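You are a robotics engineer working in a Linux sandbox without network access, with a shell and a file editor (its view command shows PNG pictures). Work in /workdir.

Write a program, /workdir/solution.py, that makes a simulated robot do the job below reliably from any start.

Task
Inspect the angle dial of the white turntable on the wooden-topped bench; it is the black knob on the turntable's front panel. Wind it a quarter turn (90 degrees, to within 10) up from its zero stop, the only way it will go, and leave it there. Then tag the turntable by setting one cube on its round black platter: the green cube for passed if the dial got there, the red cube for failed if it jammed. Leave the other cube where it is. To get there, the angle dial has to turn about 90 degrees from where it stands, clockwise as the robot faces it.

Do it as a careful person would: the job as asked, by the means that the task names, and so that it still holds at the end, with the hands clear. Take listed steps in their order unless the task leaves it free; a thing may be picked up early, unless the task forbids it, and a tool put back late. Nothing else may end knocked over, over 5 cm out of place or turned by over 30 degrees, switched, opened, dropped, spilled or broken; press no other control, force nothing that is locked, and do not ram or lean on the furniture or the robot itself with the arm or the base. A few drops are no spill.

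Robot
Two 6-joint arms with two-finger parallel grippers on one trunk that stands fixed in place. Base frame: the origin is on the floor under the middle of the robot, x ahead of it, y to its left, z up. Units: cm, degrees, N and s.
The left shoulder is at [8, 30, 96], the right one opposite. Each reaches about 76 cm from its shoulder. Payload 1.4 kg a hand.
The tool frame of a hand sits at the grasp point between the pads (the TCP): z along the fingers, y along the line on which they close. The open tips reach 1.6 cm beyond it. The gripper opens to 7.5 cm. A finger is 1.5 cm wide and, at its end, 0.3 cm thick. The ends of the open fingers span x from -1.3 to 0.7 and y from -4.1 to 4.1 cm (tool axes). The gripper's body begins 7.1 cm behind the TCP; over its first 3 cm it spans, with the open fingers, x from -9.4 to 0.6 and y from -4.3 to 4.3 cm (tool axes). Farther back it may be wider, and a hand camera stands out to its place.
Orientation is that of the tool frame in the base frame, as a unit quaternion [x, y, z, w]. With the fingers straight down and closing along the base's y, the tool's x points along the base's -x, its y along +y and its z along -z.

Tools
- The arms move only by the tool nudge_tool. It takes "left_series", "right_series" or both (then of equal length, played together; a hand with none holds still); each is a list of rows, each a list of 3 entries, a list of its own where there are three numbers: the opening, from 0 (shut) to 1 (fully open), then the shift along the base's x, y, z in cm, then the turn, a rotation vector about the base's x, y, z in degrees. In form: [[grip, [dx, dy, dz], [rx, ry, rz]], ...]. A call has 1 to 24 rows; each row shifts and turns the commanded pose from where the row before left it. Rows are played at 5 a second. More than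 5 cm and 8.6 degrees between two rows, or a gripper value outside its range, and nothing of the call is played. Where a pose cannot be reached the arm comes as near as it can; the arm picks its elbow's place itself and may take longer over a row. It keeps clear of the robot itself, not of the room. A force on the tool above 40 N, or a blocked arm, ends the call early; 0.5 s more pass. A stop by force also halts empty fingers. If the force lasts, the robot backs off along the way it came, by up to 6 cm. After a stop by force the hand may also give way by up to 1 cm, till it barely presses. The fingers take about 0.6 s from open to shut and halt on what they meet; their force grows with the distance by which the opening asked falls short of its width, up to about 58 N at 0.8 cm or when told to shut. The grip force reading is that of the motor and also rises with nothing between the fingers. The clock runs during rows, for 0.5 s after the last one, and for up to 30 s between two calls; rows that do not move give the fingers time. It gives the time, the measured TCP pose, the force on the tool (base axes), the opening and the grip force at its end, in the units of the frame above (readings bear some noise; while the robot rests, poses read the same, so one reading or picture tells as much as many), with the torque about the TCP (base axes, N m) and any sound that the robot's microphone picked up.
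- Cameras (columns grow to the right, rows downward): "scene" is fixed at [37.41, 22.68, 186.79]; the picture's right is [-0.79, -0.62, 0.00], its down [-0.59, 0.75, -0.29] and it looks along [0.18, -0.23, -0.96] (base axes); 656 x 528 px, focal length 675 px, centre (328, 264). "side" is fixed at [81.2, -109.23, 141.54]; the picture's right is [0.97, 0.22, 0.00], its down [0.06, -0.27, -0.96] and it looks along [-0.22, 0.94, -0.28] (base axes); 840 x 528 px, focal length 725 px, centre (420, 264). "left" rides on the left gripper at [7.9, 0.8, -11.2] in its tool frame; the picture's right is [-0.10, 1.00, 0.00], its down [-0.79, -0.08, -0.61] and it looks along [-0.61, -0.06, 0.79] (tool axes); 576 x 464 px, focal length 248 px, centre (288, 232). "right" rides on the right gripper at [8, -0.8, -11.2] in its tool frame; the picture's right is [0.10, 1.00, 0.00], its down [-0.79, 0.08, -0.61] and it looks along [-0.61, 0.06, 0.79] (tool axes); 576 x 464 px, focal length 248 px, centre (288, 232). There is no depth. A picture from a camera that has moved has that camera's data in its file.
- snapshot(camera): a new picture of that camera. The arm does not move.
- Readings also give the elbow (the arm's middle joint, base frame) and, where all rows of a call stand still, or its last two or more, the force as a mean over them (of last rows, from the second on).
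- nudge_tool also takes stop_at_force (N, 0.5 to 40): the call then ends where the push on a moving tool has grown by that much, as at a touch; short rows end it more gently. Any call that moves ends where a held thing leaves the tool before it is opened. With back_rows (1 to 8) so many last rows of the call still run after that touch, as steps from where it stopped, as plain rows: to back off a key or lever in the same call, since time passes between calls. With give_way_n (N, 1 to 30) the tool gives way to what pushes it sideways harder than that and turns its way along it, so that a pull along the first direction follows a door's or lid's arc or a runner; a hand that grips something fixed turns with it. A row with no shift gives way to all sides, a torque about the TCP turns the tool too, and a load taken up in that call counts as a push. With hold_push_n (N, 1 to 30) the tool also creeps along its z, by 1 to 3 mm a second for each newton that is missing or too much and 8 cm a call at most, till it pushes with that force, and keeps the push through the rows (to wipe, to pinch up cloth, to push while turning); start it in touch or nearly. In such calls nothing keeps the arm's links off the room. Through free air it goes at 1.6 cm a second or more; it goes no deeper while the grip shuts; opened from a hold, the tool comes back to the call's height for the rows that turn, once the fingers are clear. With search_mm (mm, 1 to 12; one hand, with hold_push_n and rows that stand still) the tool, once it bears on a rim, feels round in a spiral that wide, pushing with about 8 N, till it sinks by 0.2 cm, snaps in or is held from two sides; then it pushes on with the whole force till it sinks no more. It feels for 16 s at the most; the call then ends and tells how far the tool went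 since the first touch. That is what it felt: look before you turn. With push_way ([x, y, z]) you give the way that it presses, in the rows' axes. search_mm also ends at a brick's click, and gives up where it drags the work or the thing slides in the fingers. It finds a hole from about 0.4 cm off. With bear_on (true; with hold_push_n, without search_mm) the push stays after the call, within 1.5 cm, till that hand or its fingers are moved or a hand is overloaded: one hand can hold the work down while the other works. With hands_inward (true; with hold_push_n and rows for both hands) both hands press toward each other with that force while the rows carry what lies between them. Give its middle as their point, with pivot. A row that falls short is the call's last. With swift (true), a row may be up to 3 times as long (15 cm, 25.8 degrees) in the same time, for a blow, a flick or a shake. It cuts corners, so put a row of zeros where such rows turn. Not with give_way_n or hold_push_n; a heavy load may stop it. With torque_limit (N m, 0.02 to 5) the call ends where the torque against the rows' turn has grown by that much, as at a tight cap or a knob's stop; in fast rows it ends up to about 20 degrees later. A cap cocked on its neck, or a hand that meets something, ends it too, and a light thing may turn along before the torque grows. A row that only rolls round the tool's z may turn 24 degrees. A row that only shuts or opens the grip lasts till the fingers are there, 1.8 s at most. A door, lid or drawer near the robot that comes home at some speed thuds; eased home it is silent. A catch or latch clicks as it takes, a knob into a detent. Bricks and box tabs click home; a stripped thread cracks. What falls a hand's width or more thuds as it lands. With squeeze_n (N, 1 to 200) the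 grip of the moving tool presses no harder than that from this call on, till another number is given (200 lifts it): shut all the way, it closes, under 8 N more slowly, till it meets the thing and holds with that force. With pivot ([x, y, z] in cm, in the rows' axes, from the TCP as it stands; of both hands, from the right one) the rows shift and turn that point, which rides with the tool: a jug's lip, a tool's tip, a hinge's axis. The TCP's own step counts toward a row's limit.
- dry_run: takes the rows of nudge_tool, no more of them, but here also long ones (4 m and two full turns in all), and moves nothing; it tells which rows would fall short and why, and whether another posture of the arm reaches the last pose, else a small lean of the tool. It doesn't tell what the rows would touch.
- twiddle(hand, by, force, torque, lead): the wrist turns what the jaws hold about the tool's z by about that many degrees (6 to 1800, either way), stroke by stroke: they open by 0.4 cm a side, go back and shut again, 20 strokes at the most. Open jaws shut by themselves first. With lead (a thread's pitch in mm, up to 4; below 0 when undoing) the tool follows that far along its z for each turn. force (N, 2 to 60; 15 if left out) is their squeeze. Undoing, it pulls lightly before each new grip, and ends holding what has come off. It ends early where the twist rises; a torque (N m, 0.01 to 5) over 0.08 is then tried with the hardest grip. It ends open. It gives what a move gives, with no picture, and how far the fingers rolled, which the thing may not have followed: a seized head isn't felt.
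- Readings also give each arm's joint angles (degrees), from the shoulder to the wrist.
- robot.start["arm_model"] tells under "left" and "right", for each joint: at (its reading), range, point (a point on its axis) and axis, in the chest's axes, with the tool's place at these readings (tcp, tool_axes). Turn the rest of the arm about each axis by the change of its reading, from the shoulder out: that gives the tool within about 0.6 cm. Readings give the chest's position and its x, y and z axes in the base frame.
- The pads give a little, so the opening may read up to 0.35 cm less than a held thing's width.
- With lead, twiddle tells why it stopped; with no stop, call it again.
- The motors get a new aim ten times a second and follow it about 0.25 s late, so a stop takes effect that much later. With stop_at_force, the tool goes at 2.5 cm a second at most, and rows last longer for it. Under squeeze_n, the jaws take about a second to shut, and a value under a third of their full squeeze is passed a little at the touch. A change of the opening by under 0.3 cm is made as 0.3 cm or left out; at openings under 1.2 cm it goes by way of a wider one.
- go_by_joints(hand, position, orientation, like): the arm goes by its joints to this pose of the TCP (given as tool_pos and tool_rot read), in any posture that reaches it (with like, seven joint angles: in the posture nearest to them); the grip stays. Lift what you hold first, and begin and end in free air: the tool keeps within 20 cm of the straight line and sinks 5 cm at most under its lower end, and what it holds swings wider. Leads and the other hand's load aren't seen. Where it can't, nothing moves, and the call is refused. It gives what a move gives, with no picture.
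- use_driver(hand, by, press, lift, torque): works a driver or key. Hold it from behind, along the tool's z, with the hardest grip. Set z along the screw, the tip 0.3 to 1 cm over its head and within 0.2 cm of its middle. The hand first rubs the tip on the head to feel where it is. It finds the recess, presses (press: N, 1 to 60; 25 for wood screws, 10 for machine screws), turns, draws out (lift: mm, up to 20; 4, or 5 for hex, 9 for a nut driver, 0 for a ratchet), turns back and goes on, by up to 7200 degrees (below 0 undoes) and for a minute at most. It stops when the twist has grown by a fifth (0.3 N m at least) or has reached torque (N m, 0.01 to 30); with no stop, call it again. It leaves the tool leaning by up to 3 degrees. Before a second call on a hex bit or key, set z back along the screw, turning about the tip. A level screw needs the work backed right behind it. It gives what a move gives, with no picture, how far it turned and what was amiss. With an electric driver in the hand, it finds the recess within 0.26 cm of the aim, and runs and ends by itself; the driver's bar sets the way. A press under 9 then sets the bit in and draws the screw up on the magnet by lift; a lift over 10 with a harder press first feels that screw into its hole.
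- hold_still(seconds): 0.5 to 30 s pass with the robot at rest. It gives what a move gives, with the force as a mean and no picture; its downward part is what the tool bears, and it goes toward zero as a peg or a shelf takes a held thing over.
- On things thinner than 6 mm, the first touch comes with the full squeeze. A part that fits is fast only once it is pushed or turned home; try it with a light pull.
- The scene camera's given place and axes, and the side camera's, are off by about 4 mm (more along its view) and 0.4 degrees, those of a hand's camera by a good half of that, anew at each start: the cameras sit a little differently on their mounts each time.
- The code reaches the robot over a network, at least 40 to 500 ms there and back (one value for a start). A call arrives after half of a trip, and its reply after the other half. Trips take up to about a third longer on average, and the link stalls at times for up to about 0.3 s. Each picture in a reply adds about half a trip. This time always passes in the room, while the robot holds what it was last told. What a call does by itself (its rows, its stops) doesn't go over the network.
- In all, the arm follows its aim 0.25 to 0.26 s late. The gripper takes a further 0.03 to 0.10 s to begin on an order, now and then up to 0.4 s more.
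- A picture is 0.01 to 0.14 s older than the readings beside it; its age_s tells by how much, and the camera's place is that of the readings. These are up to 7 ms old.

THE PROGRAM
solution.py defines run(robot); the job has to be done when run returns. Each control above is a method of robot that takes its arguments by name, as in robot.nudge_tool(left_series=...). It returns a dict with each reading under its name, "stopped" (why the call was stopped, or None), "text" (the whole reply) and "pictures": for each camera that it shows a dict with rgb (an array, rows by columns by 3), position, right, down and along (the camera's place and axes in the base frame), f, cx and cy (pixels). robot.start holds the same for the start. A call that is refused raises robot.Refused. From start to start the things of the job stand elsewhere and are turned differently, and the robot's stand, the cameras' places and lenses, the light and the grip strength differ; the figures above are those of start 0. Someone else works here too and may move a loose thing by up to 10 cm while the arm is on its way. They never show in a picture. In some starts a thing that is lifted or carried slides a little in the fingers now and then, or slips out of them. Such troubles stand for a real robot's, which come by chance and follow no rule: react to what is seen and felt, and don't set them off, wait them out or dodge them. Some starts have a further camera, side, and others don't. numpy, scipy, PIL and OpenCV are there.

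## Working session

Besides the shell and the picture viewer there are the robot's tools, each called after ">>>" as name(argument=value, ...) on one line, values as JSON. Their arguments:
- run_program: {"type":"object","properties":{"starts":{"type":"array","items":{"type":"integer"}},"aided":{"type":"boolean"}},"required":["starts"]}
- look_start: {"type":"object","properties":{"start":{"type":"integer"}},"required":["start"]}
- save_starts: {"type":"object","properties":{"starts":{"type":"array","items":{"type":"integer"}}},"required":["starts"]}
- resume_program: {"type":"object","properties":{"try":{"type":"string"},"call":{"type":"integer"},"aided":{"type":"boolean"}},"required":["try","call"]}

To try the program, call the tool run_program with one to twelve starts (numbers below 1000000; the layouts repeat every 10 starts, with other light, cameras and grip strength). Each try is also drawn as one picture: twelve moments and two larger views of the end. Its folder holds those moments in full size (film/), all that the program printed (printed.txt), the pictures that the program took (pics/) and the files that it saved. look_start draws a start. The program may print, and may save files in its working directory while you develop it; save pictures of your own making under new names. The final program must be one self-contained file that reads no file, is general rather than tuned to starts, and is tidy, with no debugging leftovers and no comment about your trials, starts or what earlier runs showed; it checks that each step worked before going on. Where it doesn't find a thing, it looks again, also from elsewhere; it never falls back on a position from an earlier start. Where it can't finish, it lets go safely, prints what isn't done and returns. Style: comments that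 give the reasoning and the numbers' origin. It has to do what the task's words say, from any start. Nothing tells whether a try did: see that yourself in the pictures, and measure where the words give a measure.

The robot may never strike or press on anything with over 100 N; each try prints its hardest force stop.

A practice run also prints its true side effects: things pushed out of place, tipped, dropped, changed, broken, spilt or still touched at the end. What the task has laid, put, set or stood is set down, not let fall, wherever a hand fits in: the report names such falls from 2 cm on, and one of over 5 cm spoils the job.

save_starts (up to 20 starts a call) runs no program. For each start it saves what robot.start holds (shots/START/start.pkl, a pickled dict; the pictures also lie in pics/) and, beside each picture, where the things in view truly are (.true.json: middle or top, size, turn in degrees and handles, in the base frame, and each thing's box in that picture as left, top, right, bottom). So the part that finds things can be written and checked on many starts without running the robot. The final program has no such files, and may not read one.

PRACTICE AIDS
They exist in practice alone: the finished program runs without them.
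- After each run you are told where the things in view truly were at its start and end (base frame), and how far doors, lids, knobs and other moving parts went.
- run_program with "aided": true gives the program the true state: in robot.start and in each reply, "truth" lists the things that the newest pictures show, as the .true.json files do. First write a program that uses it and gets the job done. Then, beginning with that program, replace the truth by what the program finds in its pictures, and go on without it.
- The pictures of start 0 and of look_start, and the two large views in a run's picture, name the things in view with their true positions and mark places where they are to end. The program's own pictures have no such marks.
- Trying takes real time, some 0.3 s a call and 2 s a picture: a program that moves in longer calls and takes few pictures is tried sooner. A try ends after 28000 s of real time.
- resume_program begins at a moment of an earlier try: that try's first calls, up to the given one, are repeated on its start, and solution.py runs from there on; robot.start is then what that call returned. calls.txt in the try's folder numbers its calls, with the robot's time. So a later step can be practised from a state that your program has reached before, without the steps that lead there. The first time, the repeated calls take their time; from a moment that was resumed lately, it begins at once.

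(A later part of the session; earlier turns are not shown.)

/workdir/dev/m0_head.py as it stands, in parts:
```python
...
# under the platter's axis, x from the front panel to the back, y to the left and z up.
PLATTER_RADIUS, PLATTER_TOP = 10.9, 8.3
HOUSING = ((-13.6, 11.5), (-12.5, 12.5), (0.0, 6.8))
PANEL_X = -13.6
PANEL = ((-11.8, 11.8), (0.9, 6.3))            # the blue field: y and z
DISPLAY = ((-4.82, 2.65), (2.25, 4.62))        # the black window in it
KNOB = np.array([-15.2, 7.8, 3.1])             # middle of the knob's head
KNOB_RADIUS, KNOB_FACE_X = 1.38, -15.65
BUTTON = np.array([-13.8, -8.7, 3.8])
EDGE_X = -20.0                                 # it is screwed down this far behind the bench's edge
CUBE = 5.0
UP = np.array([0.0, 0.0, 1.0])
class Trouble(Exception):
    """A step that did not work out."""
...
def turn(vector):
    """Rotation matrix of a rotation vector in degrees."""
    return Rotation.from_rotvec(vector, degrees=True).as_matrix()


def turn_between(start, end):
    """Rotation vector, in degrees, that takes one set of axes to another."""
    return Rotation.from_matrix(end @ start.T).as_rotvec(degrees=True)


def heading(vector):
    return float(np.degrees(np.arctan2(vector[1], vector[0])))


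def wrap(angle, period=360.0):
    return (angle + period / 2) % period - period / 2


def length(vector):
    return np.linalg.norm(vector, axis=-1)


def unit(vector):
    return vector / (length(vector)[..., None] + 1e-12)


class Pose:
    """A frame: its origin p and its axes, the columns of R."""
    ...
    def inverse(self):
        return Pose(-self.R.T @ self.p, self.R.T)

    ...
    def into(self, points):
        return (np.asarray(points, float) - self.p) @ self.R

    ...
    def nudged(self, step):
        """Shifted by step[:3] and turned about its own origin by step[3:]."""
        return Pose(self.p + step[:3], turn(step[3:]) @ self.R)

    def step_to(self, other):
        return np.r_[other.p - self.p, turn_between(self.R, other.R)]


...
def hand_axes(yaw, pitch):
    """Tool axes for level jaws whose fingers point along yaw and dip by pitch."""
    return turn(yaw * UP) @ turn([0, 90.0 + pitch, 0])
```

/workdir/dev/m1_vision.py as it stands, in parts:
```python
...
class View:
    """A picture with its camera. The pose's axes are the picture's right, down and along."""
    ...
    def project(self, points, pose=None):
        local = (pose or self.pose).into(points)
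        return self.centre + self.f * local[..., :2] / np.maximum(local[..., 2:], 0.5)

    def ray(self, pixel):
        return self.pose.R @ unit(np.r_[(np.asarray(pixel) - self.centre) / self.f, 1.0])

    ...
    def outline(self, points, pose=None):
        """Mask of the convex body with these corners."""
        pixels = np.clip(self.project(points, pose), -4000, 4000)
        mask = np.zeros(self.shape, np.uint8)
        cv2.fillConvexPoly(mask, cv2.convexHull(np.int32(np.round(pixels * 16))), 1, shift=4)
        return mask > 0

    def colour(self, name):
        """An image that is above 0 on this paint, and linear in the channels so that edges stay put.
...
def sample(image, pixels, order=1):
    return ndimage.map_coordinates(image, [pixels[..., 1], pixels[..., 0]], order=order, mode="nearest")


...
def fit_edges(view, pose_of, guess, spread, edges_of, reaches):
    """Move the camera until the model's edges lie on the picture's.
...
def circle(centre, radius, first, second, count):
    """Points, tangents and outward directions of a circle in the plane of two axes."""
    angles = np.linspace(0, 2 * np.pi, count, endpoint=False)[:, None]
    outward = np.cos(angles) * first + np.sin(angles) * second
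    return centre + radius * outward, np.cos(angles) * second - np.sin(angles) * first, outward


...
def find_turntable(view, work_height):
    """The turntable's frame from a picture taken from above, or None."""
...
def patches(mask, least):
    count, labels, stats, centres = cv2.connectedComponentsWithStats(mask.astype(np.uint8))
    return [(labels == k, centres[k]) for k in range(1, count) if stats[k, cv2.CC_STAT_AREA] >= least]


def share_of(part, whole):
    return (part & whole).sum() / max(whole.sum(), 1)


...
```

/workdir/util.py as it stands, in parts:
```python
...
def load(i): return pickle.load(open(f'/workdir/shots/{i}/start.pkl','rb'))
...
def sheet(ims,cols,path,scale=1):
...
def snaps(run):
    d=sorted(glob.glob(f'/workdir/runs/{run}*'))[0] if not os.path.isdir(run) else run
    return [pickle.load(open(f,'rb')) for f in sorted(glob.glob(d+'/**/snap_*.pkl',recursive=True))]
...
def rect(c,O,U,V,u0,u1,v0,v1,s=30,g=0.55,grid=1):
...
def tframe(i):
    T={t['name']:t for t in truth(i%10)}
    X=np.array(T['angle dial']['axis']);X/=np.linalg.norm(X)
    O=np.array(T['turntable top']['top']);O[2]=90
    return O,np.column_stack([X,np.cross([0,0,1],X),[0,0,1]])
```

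```bash
cd /workdir; sed -i 's/10.9, 8.3/10.8, 8.3/' dev/m0_head.py; cat > dev/m2_hand.py <<'E'


# ---------------------------------------------------------------- the panel from close by

def rectangle(x, spans, step):
    """Points, tangents and outward directions along the sides of a rectangle on the panel."""
    sides = []
    for across, along in ((1, 2), (2, 1)):
        low, high = spans[along - 1]
        for edge, sign in zip(spans[across - 1], (-1, 1)):
            for value in np.arange(low + 0.35, high - 0.3, step):
                point = np.array([x, 0.0, 0.0])
                point[[across, along]] = edge, value
                sides.append((point, np.eye(3)[along], sign * np.eye(3)[across]))
    return [np.array(part) for part in zip(*sides)]


def locate_by_panel(view, camera):
    """The camera's true pose in the turntable's frame, given a guess at it; None if unsure."""
    corners = np.array([(PANEL_X, y, z) for y in PANEL[0] for z in PANEL[1]])
    expected = view.outline(corners, camera)
    blue = cv2.morphologyEx(np.uint8(view.colour("blue") > -3.0), cv2.MORPH_OPEN, np.ones((3, 3), np.uint8))
    if expected.sum() < 1500:
        return None

    # The hand may be 6 degrees and 2 cm from where it is read, which is up to 60 pixels. So first
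    # slide the expected field over the blue in the picture, then fit its edges.
    slide = 60
    left, top, width, height = cv2.boundingRect(np.uint8(expected))
    padded = np.pad(np.float32(blue), slide)[top:top + height + 2 * slide, left:left + width + 2 * slide]
    match = cv2.matchTemplate(padded, np.float32(expected[top:top + height, left:left + width]), cv2.TM_CCORR)
    shift = np.array(cv2.minMaxLoc(match)[3]) - slide
    middle = view.project(corners.mean(axis=0), camera)
    seen, due = (camera.R @ view.pose.R.T @ view.ray(pixel) for pixel in (middle + shift, middle))
    guess = np.r_[np.zeros(3), np.degrees(np.cross(seen, due))]

    # The blue pieces there, joined and filled, give edges that the lettering cannot confuse.
    near = view.outline(corners, camera.nudged(guess))
    pieces = [piece for piece, _ in patches(blue, 100) if share_of(near, piece) > 0.5]
    if not pieces:
        return None
    field = np.zeros(view.shape, np.float32)
    cv2.fillConvexPoly(field, cv2.convexHull(cv2.findNonZero(np.uint8(np.any(pieces, axis=0)))), 1.0)
    border, window = rectangle(PANEL_X, PANEL, 0.4), rectangle(PANEL_X, DISPLAY, 0.4)
    spread = np.array([2.0, 2.0, 2.0, 5.0, 5.0, 5.0])
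    x, _ = fit_edges(view, camera.nudged, guess, spread, lambda pose: [(-field, 0.3, *border)], (24, 12, 6))

    # The field ends at the white housing, the black window and the knob at the blue.
    red, blueness = view.rgb[..., 0], view.rgb[..., 2] - view.rgb[..., 0]

    def edges(pose):
        return [(red, 6.0, *border), (blueness, 5.0, *window), (blueness, 4.0, *knob_outline(pose))]

    x, share = fit_edges(view, camera.nudged, x, spread, edges, (4, 2.5, 2))
    return camera.nudged(x) if share[0] > 0.3 and share[1] > 0.4 and share[2] > 0.2 else None


def knob_outline(camera):
    """The outline of the knob's head: a ring of 1.0 cm radius with a round rim about it."""
    rim = 0.38
    points, tangents, outward = circle(KNOB, KNOB_RADIUS - rim, *np.eye(3)[1:], 30)
    normals = unit(np.cross(tangents, points - camera.p))
    normals *= np.sign(np.sum(normals * outward, axis=1))[:, None]
    return points + rim * normals, tangents, normals


def read_pointer(view, camera):
    """The knob's white mark in degrees clockwise from the top, or None if it is not plain to see."""
    cell = 0.03
    right, up = np.meshgrid(*[np.arange(-1.35, 1.35, cell)] * 2)
    points = np.stack([np.full_like(up, KNOB_FACE_X), KNOB[1] - right, KNOB[2] + up], axis=-1)
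    face = sample(view.grey, view.project(points, camera), order=3)
    inside = np.hypot(right, up) < 1.25
    black, white = np.median(face[inside]), np.percentile(face[inside], 98.5)
    if white < 1.45 * black + 5:
        return None
    marks = [mark for mark, _ in patches(inside & (face > (black + white) / 2), 0.1 / cell ** 2)]
    for mark in sorted(marks, key=lambda mark: -face[mark].mean()):
        spots = np.column_stack([up[mark], right[mark]])
        weights = face[mark] - (black + white) / 2
        middle = np.average(spots, axis=0, weights=weights)
        spreads, axes = np.linalg.eigh(np.cov(spots.T, aweights=weights))
        # The mark runs from 0.3 to 1.2 cm out and is 0.2 cm wide. Where it lies and how it lies
        # are two readings of its angle; a glint on the rim lies across the radius and fails this.
        where, how = heading(middle), heading(axes[:, 1])
        gap = wrap(how - where, 180.0)
        if 0.5 < length(middle) < 1.0 and spreads[1] > 4 * spreads[0] and abs(gap) < 14:
            return where + 0.6 * gap
    return None
E
cat > dev/m3_arm.py <<'E'


# ---------------------------------------------------------------- room and clearance

class Block:
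    """An upright box, with its plan rounded out by a radius (so also a cylinder)."""

    def __init__(self, frame, xs, ys, zs, radius=0.0):
        spans = np.array([xs, ys, zs], float)
        self.frame = Pose(frame.out(spans.mean(axis=1)), frame.R)
        self.half, self.radius = (spans[:, 1] - spans[:, 0]) / 2, radius

    def distance(self, points):
        over = abs(self.frame.into(points)) - self.half
        x, y, z = over[..., 0], over[..., 1], over[..., 2]
        plan = np.hypot(np.maximum(x, 0), np.maximum(y, 0)) + np.minimum(np.maximum(x, y), 0) - self.radius
        return np.hypot(np.maximum(plan, 0), np.maximum(z, 0)) + np.minimum(np.maximum(plan, z), 0)


def cube_block(cube):
    return Block(cube, *[(-CUBE / 2, CUBE / 2)] * 3)


def fixed_blocks(table):
    """The bench and the turntable. No work lies left of it or behind it, where tall things stand."""
    return [Block(table, (EDGE_X, 80), (-200, 200), (-100, 0)),
            Block(table, *HOUSING),
            Block(table, (0, 0), (0, 0), (0, PLATTER_TOP), PLATTER_RADIUS + 0.2),
            Block(table, (KNOB_FACE_X, PANEL_X), *[(c - KNOB_RADIUS, c + KNOB_RADIUS) for c in KNOB[1:]]),
            Block(table, (-14.2, PANEL_X), *[(c - 1.0, c + 1.0) for c in BUTTON[1:]]),
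            Block(table, (-12, 80), (22, 200), (0, 80)),
            Block(table, (16, 80), (-200, 200), (0, 80))]


def hand_balls(width, camera_y):
    """Balls (x, y, z, radius in the tool's frame) that cover a hand opened to this width.

    The sizes are from the gripper's description and from side views of it.
    """
    balls = []
    # Each finger is a wedge: z, how far it reaches toward -x there, and how thick it is.
    for z, back, thick in ((1.6, -0.9, 0.3), (0.6, -1.7, 0.5), (-0.5, -2.6, 0.75), (-1.6, -3.6, 1.05),
                           (-2.9, -4.8, 1.45), (-4.3, -6.4, 1.9), (-5.7, -9.6, 2.3)):
        for x, side in itertools.product((0.65, back / 2, back), (-1, 1)):
            balls.append((x, side * (width / 2 + thick), z, 0.0))
    for x, y in itertools.product((0.6, -4.5, -9.6), (-4.8, -2.4, 0, 2.4, 4.8)):
        balls += [(x, y, -6.5, 0.0), (x, y, -9.0, 0.0)]
    balls += [(-4.45, 0, z, 3.0) for z in (-11, -14, -17)]
    balls += [(x, camera_y, -12.3, 0.7) for x in (0, 2, 4, 6)] + [(8.4, camera_y, -12.1, 1.6)]
    return np.array(balls)


def stack(poses):
    return np.array([pose.p for pose in poses]), np.array([pose.R for pose in poses])


def line(start, end, step=1.5, twist=4.0):
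    """Poses along the straight way, without the first."""
    whole = start.step_to(end)
    count = int(np.ceil(max(length(whole[:3]) / step, length(whole[3:]) / twist, 1e-6)))
    return [start.nudged(whole * (k + 1) / count) for k in range(count)]


class Chain:
    """The kinematics of one arm, for many poses at once.

    Its joints are: the swing about the upright axis, three bends in that plane, the wrist's
    swing out of it, and the roll.
    """

    def __init__(self, model, chest):
        points, axes = np.array(model["point"]), np.array(model["axis"])
        self.foot = chest + [*points[0, :2], points[1, 2]]
        self.out = length(points[1, :2] - points[0, :2])
        upper, fore = points[3] - points[1], points[4] - points[3]
        wrist = points[5] + axes[5] * ((points[6] - points[5]) @ axes[5])
        self.links = np.array([length(upper), length(fore), length(wrist - points[4])])
        self.tool = np.array(model["tool_axes"]) @ (model["tcp"] - wrist)
        self.straight = model["at"][3] - np.degrees(np.arccos(unit(upper) @ unit(fore)))
        ranges = np.array(model["range"])[[0, 1, 3, 4, 5, 6]]
        ranges[0] = np.sort(ranges[0] * axes[0, 2])
        ranges[2, 0] = self.straight
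        ranges[4] -= 90.0                     # it reads 90 with the hand in the arm's plane
        self.ranges = ranges

    def joints(self, p, R):
        wrist = p - R @ self.tool - self.foot
        swing = np.arctan2(wrist[:, 1], wrist[:, 0])
        rest = Rotation.from_rotvec(-swing[:, None] * UP).as_matrix() @ R
        last = np.arctan2(rest[:, 0, 2], rest[:, 2, 2])
        out = np.hypot(wrist[:, 0], wrist[:, 1]) - self.out - self.links[2] * np.sin(last)
        up = wrist[:, 2] - self.links[2] * np.cos(last)
        a, b = self.links[:2]
        cosine = (out ** 2 + up ** 2 - a * a - b * b) / (2 * a * b)
        bend = np.arccos(np.clip(cosine, -1, 1))
        shoulder = np.arctan2(out, up) - np.arctan2(b * np.sin(bend), a + b * np.cos(bend))
        bend -= np.maximum(cosine - 1, 0)     # out of reach shows as an elbow beyond straight
        q = np.degrees(np.column_stack([swing, shoulder, bend, last - shoulder - bend,
                                        -np.arcsin(np.clip(rest[:, 1, 2], -1, 1)),
                                        np.arctan2(rest[:, 1, 0], rest[:, 1, 1])]))
        return wrap(q + [0, 0, self.straight, -self.straight, 0, 0])

    def slack(self, q):
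        """Degrees left to the nearest end of a joint's range, or to a straight elbow."""
        return np.minimum(q - self.ranges[:, 0], self.ranges[:, 1] - q).min(axis=-1)

    def place(self, q):
        """The tool's place and axes, and the shoulder, elbow, wrist bend and wrist swing."""
        swing = np.radians(q[:, 0])
        ahead = np.column_stack([np.cos(swing), np.sin(swing), 0 * swing])
        leans = np.cumsum(q[:, 1:4], axis=1) - [0, self.straight, 0]
        knots = [self.foot + self.out * ahead]
        for link, lean in zip(self.links, np.radians(leans.T)[..., None]):
            knots.append(knots[-1] + link * (np.sin(lean) * ahead + np.cos(lean) * UP))
        R = (Rotation.from_euler("ZYX", np.column_stack([q[:, 0], leans[:, 2], q[:, 4]]), degrees=True)
             * Rotation.from_rotvec(q[:, 5:] * UP, degrees=True)).as_matrix()
        return knots[-1] + R @ self.tool, R, knots

    def balls(self, q, hand):
        """Middles (pose, ball, 3) and radii of balls that cover the hand and the arm."""
        p, R, (shoulder, elbow, bend, wrist) = self.place(q)
        links = [(shoulder + elbow) / 2, elbow, (2 * elbow + bend) / 3, (elbow + 2 * bend) / 3, bend, wrist]
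        middles = np.concatenate([p[:, None] + hand[:, :3] @ R.transpose(0, 2, 1), np.stack(links, axis=1)], axis=1)
        return middles, np.r_[hand[:, 3], 4.5, 6.0, 4.5, 4.5, 4.5, 4.5]

    def clearance(self, q, hand, blocks):
        middles, radii = self.balls(q, hand)
        return np.min([(block.distance(middles) - radii).min(axis=1) for block in blocks], axis=0)


# ---------------------------------------------------------------- moving an arm

JAW_GAP = 7.5
ROOM = 4.0      # clearance on free ways: the hand may be 2 cm and 6 degrees from where it is read


class Arm:
    """One arm. Its poses are true ones: the reading plus what the hand's camera found it to be off."""

    def __init__(self, robot, side):
        self.robot, self.side = robot, side
        self.chain = Chain(robot.start["arm_model"][side], np.array(robot.start["chest position"]))
        self.take(robot.start)
        self.aim = self.read
        self.error = np.zeros(6)
        self.grip = 1.0
        self.mount = self.read.inverse() @ View(robot.start["pictures"][side]).pose
        self.home = self.q

    def take(self, reply):
        self.reply = reply
        self.read = Pose(self.reading("tool_pos"), Rotation.from_quat(self.reading("tool_rot")).as_matrix())

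    def reading(self, name):
        return np.array(self.reply[f"{self.side}_{name}"])

    @property
    def pose(self):
        return self.read.nudged(self.error)

    @property
    def q(self):
        return self.chain.joints(*stack([self.pose]))[0]

    def hand(self, width=None):
        return hand_balls(self.grip * JAW_GAP if width is None else width, self.mount.p[1])

    def blocks(self):
        """This arm as an obstacle for the other one."""
        middles, radii = self.chain.balls(self.q[None], self.hand()[::5])
        return [Block(Pose(p), (0, 0), (0, 0), (-r - 1, r + 1), r + 1) for p, r in zip(middles[0], radii)]

    def look(self):
        return View(self.robot.snapshot(camera=self.side)["pictures"][self.side])

    def found_at(self, pose):
        self.error = self.read.step_to(pose)

    def play(self, aims, **options):
        """Send the aims as rows. Gives why the arm stopped early, or None."""
        for first in range(0, len(aims), 24):
            part = aims[first:first + 24]
            steps = [a.step_to(b) for a, b in zip([self.aim] + part, part)]
            rows = [[self.grip, step[:3].tolist(), step[3:].tolist()] for step in steps]
            self.take(self.robot.nudge_tool(**{f"{self.side}_series": rows}, **options))
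            if self.reply["stopped"]:
                self.aim = self.read
                return self.reply["stopped"]
            self.aim = part[-1]
        return None

    def follow(self, poses, keep_lead=True, **options):
        """Go through true poses.

        The soft joints rest some millimetres short of their aim. On a short way that lead stays
        as it is; over a long one it means nothing any more and is faded out.
        """
        lead = self.read.step_to(self.aim)
        shares = np.ones(len(poses)) if keep_lead else np.linspace(1, 0, len(poses) + 1)[1:]
        return self.play([pose.nudged(-self.error).nudged(share * lead) for pose, share in zip(poses, shares)],
                         **options)

    def move(self, goal, step=1.5, twist=4.0, **options):
        return self.follow(line(self.pose, goal, step, twist), **options)

    def settle(self, goal, within=0.15):
        """Go to the goal and add what the arm falls short to its aim, a few times at most."""
        for _ in range(3):
            short = self.pose.step_to(goal)
            if length(short[:3]) < within and length(short[3:]) < 1.5:
                break
            stopped = self.move(goal, 0.8, 3.0)
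            if stopped:
                return stopped
        return None

    def jaws(self, width, rows=1, **options):
        self.grip = float(np.clip(width / JAW_GAP, 0, 1))
        self.play([self.aim] * rows, **options)
        return float(self.reading("gripper_width"))

    def route(self, goal, blocks, hand):
        """Joint angles along a clear way to the goal's: straight, or by the best of many detours."""
        start = self.q
        chance = np.random.default_rng(0)
        shares = np.linspace(0, 1, 16)[:, None]
        ends = self.chain.clearance(np.array([start, goal]), hand, blocks)
        best = (-np.inf, None)
        for spread in [0] + [8] * 40 + [16] * 60 + [30] * 100:
            via = start + chance.uniform(0.1, 0.9) * (goal - start) + spread * chance.normal(size=6)
            q = np.vstack([start + shares * (via - start), via + shares[1:] * (goal - via)])
            if spread and self.chain.slack(via) < 10:
                continue
            # Near its ends a way can be no clearer than they are.
            gone = np.r_[0, np.cumsum(length(np.diff(q, axis=0)))]
            due = np.minimum(ROOM, np.minimum(ends[0] + 0.03 * gone, ends[1] + 0.03 * (gone[-1] - gone)))
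            lack = np.max(due - self.chain.clearance(q, hand, blocks))
            worth = -gone[-1] - 200 * max(lack - 0.1, 0)
            if worth > best[0] and lack < ROOM / 2:
                best = (worth, q)
            if lack < 0.1 and spread == 0:
                break
        return best[1]

    def travel(self, goal, blocks, pace=1.0, hand=None):
        """Go a long way through free air, to a pose or to joint angles."""
        if isinstance(goal, Pose):
            goal = self.chain.joints(*stack([goal]))[0]
        q = self.route(goal, blocks, self.hand() if hand is None else hand)
        if q is None:
            raise Trouble(f"no clear way for the {self.side} arm")
        # Rows of 3 cm and 6 degrees at most, shorter at both ends so that the arm does not jerk.
        p, R, _ = self.chain.place(q)
        twists = np.degrees(Rotation.from_matrix(R[1:] @ R[:-1].transpose(0, 2, 1)).magnitude())
        gone = np.r_[0, np.cumsum(np.maximum(length(np.diff(p, axis=0)) / 3.0, twists / 6.0) + 1e-6)] / pace
        rows = np.minimum(1.0, np.minimum(*np.array([[1], [-1]]) * np.arange(int(gone[-1]) + 3)
                                          + [[1], [int(gone[-1]) + 3]]) / 3)
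        marks = np.cumsum(rows) / rows.sum() * gone[-1]
        p, R, _ = self.chain.place(np.column_stack([np.interp(marks, gone, joint) for joint in q.T]))
        stopped = self.follow([Pose(*pose) for pose in zip(p, R)], keep_lead=False)
        if stopped:
            raise Trouble(f"the {self.side} arm was stopped on its way: {stopped}")
E
cat > dev/build.sh <<'E'
#!/bin/bash
cd /workdir/dev; cat m0_head.py m1_vision.py m2_hand.py m3_arm.py "$@" > ../solution.py
E
chmod +x dev/build.sh
cat > dev/lib.py <<'E'
import sys,time,glob,pickle; sys.path.insert(0,'/workdir')
from util import load,truth,tframe,json,sheet,bright,snaps,rect
for f in sorted(glob.glob('/workdir/dev/m[0-9]_*.py')): exec(open(f).read())
np.set_printoptions(precision=2,suppress=True,linewidth=200)
class Fake:
    def __init__(s,i): s.start=load(i)
E
cat > dev/t3.py <<'E'
exec(open('/workdir/dev/lib.py').read())
for side in ('left','right'):
    a=Arm(Fake(1),side);c=a.chain
    print(c.foot,c.out,c.links,c.tool,c.straight,c.ranges.T,a.q,a.reading('joint angles'),a.mount.p)
    p,R,k=c.place(a.q[None]);print(p-a.read.p,turn_between(R[0],a.read.R),k[1],a.reading('elbow'))
O,R=tframe(0);T=Pose(O,R)
for s in snaps('003')[:7]:
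    v=View(s);t=time.time();cam=locate_by_panel(v,T.inverse()@v.pose)
    print(None if cam is None else ((T.inverse()@v.pose).step_to(cam),read_pointer(v,cam)),round(time.time()-t,2))
    print('  ',Arm(Fake(0),'left').chain.joints(np.array([s['read']['left_tool_pos']]),Rotation.from_quat([s['read']['left_tool_rot']]).as_matrix()),s['read']['left_joint angles'])
c=load(7)['pictures']['scene'];d=load(11)['pictures']['scene']
sheet([rect(c,np.array([0,0,89.]),-np.eye(3)[1],-np.eye(3)[0],-50,50,-25,20,s=8,grid=5),rect(d,np.array([0,0,89.]),-np.eye(3)[1],-np.eye(3)[0],-50,50,-25,20,s=8,grid=5)],2,'v/a.png')
E
python3 dev/t3.py
```

```text
[ 6.   30.02 96.  ] 2.000024999843752 [26.4  25.22  7.4 ] [ 4.39 -0.   16.62] 13.757357673045902 [[-173.    -88.     13.76  -88.    -88.   -118.  ]
 [ 148.    118.    175.     88.     88.    118.  ]] [-0.21 26.83 92.97 59.86 -0.46  0.14] [ 0.1 26.7  0.  93.1 59.7 90.4 -0.3] [  7.97   0.79 -11.16]
[[ 0.  0. -0.]] [ 0. -0.  0.] [[ 19.92  29.97 119.56]] [ 19.9  30.  119.6]
[  6.   -29.98  96.  ] 1.9962464777677138 [26.4  25.22  7.4 ] [ 4.4  -0.01 16.63] 13.769930560398748 [[-148.    -88.     13.77  -88.    -88.   -118.  ]
 [ 173.    118.    175.     88.     88.    118.  ]] [-58.99   1.79 102.87  76.21   0.55 -58.76] [-59.    1.7   0.  102.9  76.3  90.5 -58.8] [  7.9   -0.85 -11.16]
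[[-0.  0.  0.]] [ 0. -0. -0.] [[  7.45 -32.4  122.39]] [  7.4 -32.4 122.4]
(array([-0.61, -0.8 ,  0.49, -0.72, -0.45,  1.  ]), -59.074342388703414) 0.08
   [[-25.93  11.17 100.57  26.84 -17.72 -19.18]] [26.0, 11.2, 0.0, 100.5, 26.9, 107.7, 19.1]
(array([-0.49, -0.76,  0.63, -0.83, -0.07,  0.76]), -57.110533415487126) 0.07
   [[-31.87  12.39 101.37  15.72 -25.64 -19.87]] [31.8, 12.4, 0.0, 101.4, 15.7, 115.6, 19.8]
(array([-0.73, -0.75,  0.06, -0.85, -1.43,  0.51]), -58.646317744117944) 0.08
   [[-23.61  20.73 103.2    3.15 -19.18 -14.39]] [23.6, 20.7, 0.0, 103.3, 3.1, 109.2, 14.4]
(array([-0.59, -0.45, -0.06, -0.95, -2.  ,  0.31]), -58.941188871695644) 0.07
   [[-24.4   20.66 116.61 -25.15 -22.47  -9.3 ]] [24.4, 20.7, 0.0, 116.5, -25.0, 112.6, 9.4]
(array([-0.55, -0.37,  0.05, -0.92, -2.1 ,  0.13]), -59.49208573238192) 0.07
   [[-24.72  24.85 122.37 -46.62 -24.14  -4.88]] [24.7, 24.8, 0.0, 122.4, -46.6, 114.1, 4.9]
(array([-0.72, -0.39,  0.58, -0.76, -1.72, -0.32]), -59.15392551865932) 0.07
   [[-20.94  25.02 126.82 -51.83 -20.54 -48.71]] [21.0, 25.0, 0.0, 126.8, -51.8, 110.6, 48.7]
None 0.07
   [[-28.99  28.84 120.32 -47.28 -28.56  39.2 ]] [29.0, 28.8, 0.0, 120.3, -47.2, 118.6, -39.2]
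```

View /workdir/v/a.png

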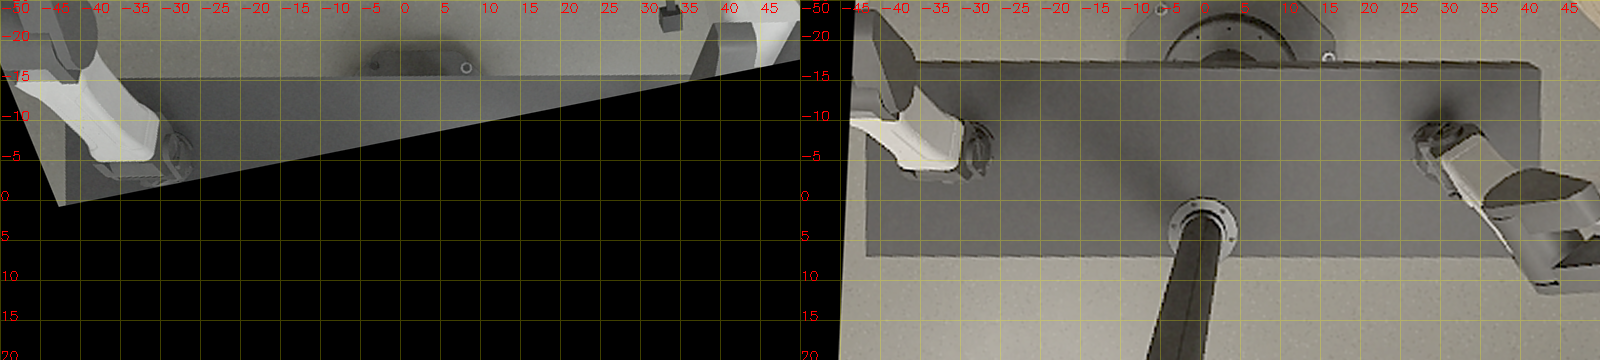

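```bash
cd /workdir; cat > dev/e2.py <<'E'

def stand_blocks(chest):
    return [Block(Pose(chest), (-7, 16), (-42, 42), (-14, -7)), Block(Pose(chest), (-4, -4), (0, 0), (-7, 120), 3.0)]

def dial_pose(table, roll, back=0.0, tilt=20.0, contact=(-0.4, 0, 0.65)):
    R = turn([roll, 0, 0]) @ hand_axes(0, tilt)
    return table @ Pose(KNOB - R @ contact - back * R[:, 2], R)
E
cat > dev/t3.py <<'E'
exec(open('/workdir/dev/lib.py').read()); exec(open('/workdir/dev/e2.py').read())
for i in (0,1,2,5,6,7):
    O,R=tframe(i);T=Pose(O,R)
    for side in('left','right'):
        a=Arm(Fake(i),side)
        for tilt in(15,25):
            P=[dial_pose(T,r,b,tilt) for b in(0,4) for r in(-45,-22,0,22,45)]+[dial_pose(T,0,9,30)]
            q=a.chain.joints(*stack(P))
            if a.chain.slack(q).max()>0: print(i,side,tilt,np.round(a.chain.slack(q)),a.chain.clearance(q,a.hand(4.6),fixed_blocks(T)[:1])[:5] if i==0 else '')
E
python3 dev/t3.py
```

```text
0 left 15 [37. 47. 52. 52. 47. 35. 45. 51. 51. 44. 62.] [0.37 0.96 1.84 0.96 0.37]
0 left 25 [51. 64. 68. 54. 42. 49. 56. 62. 52. 38. 62.] [0.3  0.87 1.75 0.87 0.3 ]
0 right 15 [-11.  -3.  31.  48.  54.  -4.  24.  38.  46.  52.  18.] [4.75 1.96 1.84 0.96 0.37]
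0 right 25 [-32. -20.  -4.  39.  58. -31. -15.  22.  53.  62.  18.] [12.09  7.89  3.09  0.87  0.3 ]
1 left 15 [ -5.  -9. -13. -17. -20.  37.  29.  17.  -2.  -5.  -6.] 
1 left 25 [-14. -20. -26. -31. -34.  16.  -5. -12. -18. -21.  -6.] 
1 right 15 [20. 28. 36. 30. 23. 15. 23. 31. 26. 17. 38.] 
1 right 25 [20. 31. 43. 36. 25. 17. 27. 38. 32. 19. 38.] 
2 left 15 [30. 39. 45. 43. 35. 26. 32. 39. 39. 30. 51.] 
2 left 25 [38. 45. 53. 43. 30. 30. 39. 48. 39. 26. 51.] 
2 right 15 [22. 29. 36. 44. 46. 18. 25. 33. 40. 44. 40.] 
2 right 25 [20. 31. 42. 52. 57. 18. 29. 39. 49. 56. 40.] 
5 left 15 [48. 44. 40. 36. 33. 58. 63. 59. 55. 53. 48.] 
5 left 25 [35. 26. 13. -2. -3. 55. 49. 42. 35. 32. 48.] 
5 right 15 [12. 19. 26. 32. 26.  9. 15. 21. 27. 22. 31.] 
5 right 25 [16. 25. 34. 40. 27. 16. 22. 30. 38. 23. 31.] 
6 left 15 [43. 53. 55. 46. 38. 40. 51. 52. 43. 35. 55.] 
6 left 25 [55. 70. 58. 45. 33. 53. 67. 56. 43. 30. 55.] 
6 right 15 [32. 40. 48. 56. 49. 29. 37. 45. 53. 46. 50.] 
6 right 25 [26. 40. 52. 63. 61. 26. 38. 50. 62. 58. 50.] 
7 left 15 [28. 33. 38. 42. 40. 21. 26. 31. 36. 35. 44.] 
7 left 25 [34. 40. 46. 48. 35. 26. 34. 41. 44. 30. 44.] 
7 right 15 [19. 26. 33. 40. 46. 16. 23. 30. 37. 43. 38.] 
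7 right 25 [-13.  17.  39.  49.  57. -17.  20.  37.  46.  55.  38.] 
```

```bash
cd /workdir; cat > dev/dbg.py <<'E'

import pickle
np.set_printoptions(precision=2,suppress=True,linewidth=250)
_n=[0]; LAST={}
def spy(robot):
    """log every snapshot"""
    class R:
        def __init__(s): s.start=robot.start; s.Refused=robot.Refused
        def __getattr__(s,k):
            f=getattr(robot,k)
            def g(**kw):
                r=f(**kw)
                if 'truth' in r: LAST['truth']=r['truth']
                if 't' in r: LAST['r']={k:v for k,v in r.items() if k not in('pictures','text','truth')}
                if r.get('stopped'): print('   [stopped]',r['stopped'])
                extra=[k for k in r if 'sound' in k or 'heard' in k]
                if extra: print('   [sound]',[(k,r[k]) for k in extra])
                if k=='snapshot':
                    c=kw['camera']; d=dict(r['pictures'][c]); d.update(cam=c,truth=r.get('truth'),read=LAST.get('r'))
                    pickle.dump(d,open(f'snap_{_n[0]:03d}.pkl','wb')); _n[0]+=1
                return r
            return g
    return R()
def dial_now():
    return [t['now'] for t in LAST.get('truth',[]) if t['name']=='angle dial']
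E
cat > dev/e3.py <<'E'
SQ=10
def run(robot):
    robot=spy(robot)
    chest=np.array(robot.start['chest position'])
    table=find_turntable(View(robot.start['pictures']['scene']),chest[2])
    arms=[Arm(robot,s) for s in('left','right')]
    P=[dial_pose(table,r,b) for b in(0,3) for r in(-25,0,25)]+[dial_pose(table,0,9,30)]
    arm=max(arms,key=lambda a:a.chain.slack(a.chain.joints(*stack(P))).min()-(0 if a.side=='left' else 5))
    other=arms[1] if arm is arms[0] else arms[0]
    blocks=fixed_blocks(table)+stand_blocks(chest)+other.blocks()+[Block(table,(-20,20),(-80,-14),(0,9))]
    def look(tag,goal):
        v=arm.look(); cam=locate_by_panel(v,table.inverse()@v.pose if tag=='first' else table.inverse()@arm.pose@arm.mount)
        ptr=None
        if cam is not None: arm.found_at(table@cam@arm.mount.inverse()); ptr=read_pointer(v,cam)
        e=goal.inverse()@arm.pose
        print(tag,'t',arm.reply['t'],'LOST' if cam is None else '',arm.error,'off',e.p,'ptr',ptr and round(ptr+60,1),dial_now(),'F',arm.reading('ft_force'),'Tx %.2f'%(arm.reading('ft_torque')@table.R[:,0]),arm.reading('gripper_width'),arm.reading('finger_force'))
    g=dial_pose(table,0,9,30); arm.travel(g,blocks); look('first',g)
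    arm.grip=4.2/7.5
    g=dial_pose(table,-22.5,3); arm.move(g); look('pre',g)
    for stroke in range(2):
        g=dial_pose(table,-22.5); 
        if stroke: arm.follow([dial_pose(table,r) for r in np.linspace(22.5,-22.5,8)[1:]])
        else: arm.move(g,0.8)
        arm.settle(g); look('in',g); 
        arm.settle(g)
        arm.jaws(0,squeeze_n=SQ); look('shut',g)
        for r0 in(-22.5,-7.5,7.5):
            arm.follow([dial_pose(table,r) for r in np.linspace(r0,r0+15,5)[1:]]); g=dial_pose(table,r0+15); look('turn',g)
        arm.jaws(4.2); look('open',g)
    g=dial_pose(table,0,4); arm.move(g); look('out',g)
E
dev/build.sh dbg.py e2.py e3.py
```

```text
(no output)
```

>>> run_program(starts=[0,1], aided=true)

```text
start 0: the program ran to its end; ended at 35 s after 37 calls; force stops 0; side effects: none; picture: runs/006_start0/film.png
truly, at the start (base frame, cm): angle dial middle [60.0, 13.8, 93.1], turned to -0.0 degrees (shut 0.0, open 120.0); cube middle [62.0, -11.1, 92.5], turned 20.0 degrees; turntable top top [74.8, 6.0, 98.3], turned -180.0 degrees; cube middle [58.8, -26.0, 92.5], turned -180.0 degrees; battery pack middle [59.6, -36.0, 94.0], turned -87.0 degrees; turntable start button middle [61.3, -2.7, 93.8], slid to -0.0 (shut 0.0, open 0.2); battery charger middle [77.8, -30.0, 92.1], turned -90.0 degrees; kitchen scale middle [72.8, -57.0, 90.9], turned -88.0 degrees; turntable platter middle [74.8, 6.0, 97.8], turned to 0.0 degrees (shut 0.0, open 360.0)
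truly, at the end (base frame, cm): angle dial middle [60.0, 13.8, 93.1], turned to 87.3 degrees (shut 0.0, open 120.0); cube middle [62.0, -11.1, 92.5], turned 20.0 degrees; turntable top top [74.8, 6.0, 98.3], turned -180.0 degrees; turntable start button middle [61.3, -2.7, 93.8], slid to -0.0 (shut 0.0, open 0.2); cube middle [58.8, -26.0, 92.5], turned -180.0 degrees; battery pack middle [59.6, -36.0, 94.0], turned -87.0 degrees; turntable platter middle [74.8, 6.0, 97.8], turned to 0.0 degrees (shut 0.0, open 360.0); left instrument bench drawer middle [74.4, -2.1, 77.7], slid to 0.0 (shut 0.0, open 41.5); battery charger middle [77.8, -30.0, 92.1], turned -90.0 degrees; zero button middle [73.8, 37.9, 119.9], slid to -0.0 (shut 0.0, open 0.2); force probe middle [79.2, 40.0, 113.0], slid to -0.0 (shut 0.0, open 10.0); force gauge switch middle [72.8, 42.2, 119.6], turned to -18.0 degrees (shut -18.0, open 18.0); kitchen scale middle [72.8, -57.0, 90.9], turned -88.0 degrees
truly, parts that move: angle dial turns from 0 (shut) to 120 (open) degrees: -0 at the start, -0 to 87.3 on the way, 87.3 at the end; turntable start button slides from 0 (shut) to 2 (open) mm: -0 at the start, -0 to -0 on the way, -0 at the end; turntable platter turns from 0 (shut) to 360 (open) degrees: 0 at the start, 0 to 0 on the way, 0 at the end; left instrument bench drawer slides from 0 (shut) to 415 (open) mm: 0 at the start, 0 to 0 on the way, 0 at the end; force probe slides from 0 (shut) to 100 (open) mm: -0 at the start, -0 to -0 on the way, -0 at the end; force gauge switch turns from -18 (shut) to 18 (open) degrees: -18 at the start, -18 to -18 on the way, -18 at the end; zero button slides from 0 (shut) to 2 (open) mm: -0 at the start, -0 to -0 on the way, -0 at the end
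first t 3.5  [ 0.28 -0.63  0.95 -0.7  -0.39  1.56] off [-0.56 -0.5   0.21] ptr 1.8 [-0.0] F [ 3.  -1.7 -1.4] Tx -0.02 7.5 0.1
pre t 5.7  [ 0.05 -0.6   0.98 -0.71 -1.88  1.28] off [-0.8  -0.6  -0.65] ptr 0.7 [-0.0] F [-0.9 -0.9  2.2] Tx 0.07 4.2 0.1
in t 8.4  [ 0.17 -0.56  1.01 -0.67 -1.91  0.7 ] off [-0.14 -0.01  0.09] ptr 0.8 [-0.0] F [-4.7  0.1  0. ] Tx -0.04 4.2 0.1
shut t 11.2 LOST [ 0.17 -0.56  1.01 -0.67 -1.91  0.7 ] off [ 0.01 -0.24  0.11] ptr None [0.0] F [-3.3  0.9 -0.6] Tx -0.05 2.78 10.0
turn t 13.0  [ 0.21 -0.56  0.89 -0.92 -1.79  1.16] off [ 0.04 -0.29  0.11] ptr 15.1 [14.4] F [-4.3  1.8  0.2] Tx -0.09 2.78 10.1
turn t 14.7  [ 0.16 -0.65  0.81 -0.9  -1.74  0.99] off [ 0.04 -0.27  0.09] ptr 30.8 [30.1] F [-5.2  2.3  0. ] Tx -0.13 2.78 10.9
turn t 16.3  [ 0.2  -0.61  0.71 -0.96 -2.13  0.66] off [ 0.03 -0.26  0.14] ptr 45.3 [44.8] F [-4.3  2.3  0.4] Tx -0.16 2.78 10.0
open t 17.5  [ 0.17 -0.58  0.67 -0.92 -2.06  0.99] off [0.22 0.39 0.13] ptr 45.7 [44.9] F [-2.4  1.3  1.1] Tx -0.06 4.18 0.1
in t 21.6  [ 0.22 -0.52  0.95 -0.59 -2.08  0.89] off [-0.38 -0.03 -0.11] ptr 41.9 [41.6] F [ 3.6 -0.8 -1.1] Tx 0.03 4.18 0.1
shut t 26.5 LOST [ 0.22 -0.52  0.95 -0.59 -2.08  0.89] off [-0.26 -0.3  -0.1 ] ptr None [40.9] F [-1.2 -0.1  1.1] Tx -0.02 2.78 12.3
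turn t 28.2  [ 0.19 -0.51  0.95 -0.88 -1.7   1.23] off [-0.34 -0.28 -0.17] ptr 55.6 [55.2] F [-6.6  1.8  1.5] Tx -0.08 2.78 11.6
   [sound] [('heard', 'click')]
turn t 29.8  [ 0.19 -0.63  0.85 -0.94 -1.83  0.9 ] off [-0.32 -0.27 -0.14] ptr 71.6 [71.0] F [-5.8  0.7  2. ] Tx -0.09 2.78 11.7
turn t 31.5  [ 0.14 -0.62  0.76 -1.03 -1.98  0.95] off [-0.33 -0.28 -0.16] ptr 87.8 [87.3] F [-10.2   1.5   3.5] Tx -0.10 2.78 12.2
open t 32.7  [ 0.25 -0.54  0.7  -0.88 -2.33  0.84] off [0.48 0.1  0.42] ptr None [87.3] F [-2.5  1.5  1.7] Tx -0.07 4.18 0.0
out t 34.8  [ 0.17 -0.61  0.68 -0.67 -2.05  1.07] off [1.58 0.15 0.4 ] ptr 87.2 [87.3] F [ 7.4 -2.6 -1.7] Tx 0.07 4.18 0.1

start 1: the program ran to its end; ended at 42 s after 36 calls; force stops 0; side effects: none; picture: runs/006_start1/film.png
truly, at the start (base frame, cm): angle dial middle [48.6, -36.2, 93.1], turned to -0.0 degrees (shut 0.0, open 120.0); cube middle [32.1, -62.2, 92.5], turned 111.0 degrees; turntable top top [53.6, -52.2, 98.3], turned 135.0 degrees; cube middle [19.7, -68.0, 92.5], turned 135.0 degrees; turntable start button middle [37.9, -48.8, 93.8], slid to -0.0 (shut 0.0, open 0.2); battery pack middle [13.2, -75.6, 94.0], turned -132.0 degrees; battery charger middle [30.3, -79.8, 92.1], turned -135.0 degrees; turntable platter middle [53.6, -52.2, 97.8], turned to 0.0 degrees (shut 0.0, open 360.0); left instrument bench drawer middle [47.6, -57.6, 77.7], slid to 0.0 (shut 0.0, open 41.5); kitchen scale middle [7.6, -95.3, 90.9], turned -133.0 degrees; battery charger cord middle [40.8, -89.9, 90.9]
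truly, at the end (base frame, cm): angle dial middle [48.6, -36.2, 93.1], turned to 90.7 degrees (shut 0.0, open 120.0); cube middle [32.1, -62.2, 92.5], turned 111.0 degrees; turntable top top [53.6, -52.2, 98.3], turned 135.0 degrees; turntable start button middle [37.9, -48.8, 93.8], slid to -0.0 (shut 0.0, open 0.2); turntable platter middle [53.6, -52.2, 97.8], turned to 0.0 degrees (shut 0.0, open 360.0); left instrument bench drawer middle [47.6, -57.6, 77.7], slid to 0.0 (shut 0.0, open 41.5); zero button middle [75.4, -28.9, 119.9], slid to -0.0 (shut 0.0, open 0.2); force probe middle [80.8, -31.3, 113.0], slid to -0.0 (shut 0.0, open 10.0); force gauge switch middle [77.9, -25.2, 119.6], turned to -18.0 degrees (shut -18.0, open 18.0); cube middle [19.7, -68.0, 92.5], turned 135.0 degrees
truly, parts that move: angle dial turns from 0 (shut) to 120 (open) degrees: -0 at the start, -0 to 90.8 on the way, 90.7 at the end; turntable start button slides from 0 (shut) to 2 (open) mm: -0 at the start, -0 to -0 on the way, -0 at the end; turntable platter turns from 0 (shut) to 360 (open) degrees: 0 at the start, 0 to 0 on the way, 0 at the end; left instrument bench drawer slides from 0 (shut) to 415 (open) mm: 0 at the start, 0 to 0 on the way, 0 at the end; zero button slides from 0 (shut) to 2 (open) mm: -0 at the start, -0 to -0 on the way, -0 at the end; force probe slides from 0 (shut) to 100 (open) mm: -0 at the start, -0 to -0 on the way, -0 at the end; force gauge switch turns from -18 (shut) to 18 (open) degrees: -18 at the start, -18 to -18 on the way, -18 at the end
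first t 8.3  [-0.75 -0.53 -0.41  1.8   2.03 -0.26] off [ 0.27 -0.94  0.03] ptr 1.7 [-0.0] F [-0.2 -0.9  1.3] Tx -0.04 7.5 0.1
pre t 10.8  [-0.35 -0.61 -0.55  0.46  0.71 -0.07] off [-0.27  0.47  0.23] ptr 0.4 [-0.0] F [-0.5  1.2  3.8] Tx 0.01 4.2 0.1
in t 14.3  [-0.4  -0.64 -0.61  0.8   0.92 -0.29] off [0.09 0.05 0.06] ptr 0.6 [-0.0] F [-1.1 -1.  -1.5] Tx 0.05 4.2 0.1
shut t 17.1 LOST [-0.4  -0.64 -0.61  0.8   0.92 -0.29] off [0.05 0.03 0.05] ptr None [-0.0] F [-3.6 -1.4 -0.1] Tx 0.06 2.79 10.3
turn t 18.9  [-0.44 -0.55 -0.72  0.55  0.97  0.02] off [ 0.06 -0.02  0.08] ptr 13.5 [13.3] F [3.7 1.  0.4] Tx -0.11 2.79 10.2
turn t 20.7  [-0.41 -0.56 -0.73  1.13  1.31 -0.16] off [0.02 0.02 0.08] ptr 29.9 [29.7] F [ 2.8 -0.3  0.4] Tx -0.13 2.79 10.4
turn t 22.6  [-0.35 -0.43 -0.77  0.92  1.18  0.04] off [0.04 0.01 0.09] ptr 45.3 [45.1] F [2.4 0.4 1.7] Tx -0.13 2.79 11.1
open t 24.1  [-0.38 -0.35 -0.78  1.33  1.39  0.37] off [ 0.21  0.24 -0.03] ptr 45.9 [45.1] F [ 2.   0.2 -1.1] Tx -0.07 4.2 0.0
in t 27.3  [-0.37 -0.81 -0.56  0.59  0.63 -0.21] off [-0.12 -0.35  0.19] ptr 45.3 [45.1] F [-2.7 -1.6  3.6] Tx 0.05 4.2 0.0
shut t 31.9 LOST [-0.37 -0.81 -0.56  0.59  0.63 -0.21] off [-0.08  0.01 -0.03] ptr None [45.1] F [0.  0.  1.8] Tx -0.04 2.76 9.9
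   [sound] [('heard', 'click')]
turn t 33.8  [-0.42 -0.54 -0.63  0.88  1.23 -0.14] off [-0.04  0.01 -0.09] ptr 59.0 [59.0] F [2.2 2.5 1.9] Tx -0.14 2.76 10.2
turn t 35.6  [-0.42 -0.43 -0.66  1.14  1.4  -0.17] off [-0.05  0.02 -0.08] ptr 75.7 [76.0] F [2.4 1.8 1.2] Tx -0.16 2.76 10.3
turn t 37.4  [-0.37 -0.32 -0.68  0.84  1.08  0.28] off [-0.02 -0.   -0.04] ptr 90.0 [90.8] F [-5.4  3.   5. ] Tx -0.09 2.76 10.2
open t 39.2  [-0.32 -0.26 -0.73  1.02  1.05  0.52] off [-0.04  0.13 -0.04] ptr 90.9 [90.7] F [0.4 1.6 0.3] Tx -0.06 4.17 0.0
out t 41.4  [-0.47 -0.6  -0.77  0.58  0.89  0.11] off [1.06 0.14 0.4 ] ptr 90.6 [90.7] F [-0.6 -0.9 -1.7] Tx 0.16 4.17 0.1
```

```bash
cd /workdir; cat >> dev/dbg.py <<'E'
def print(*a,**k):
    import builtins
    with open('log.txt','a') as f: builtins.print(*a,**k,file=f)
E
dev/build.sh dbg.py e2.py e3.py
```

```text
(no output)
```

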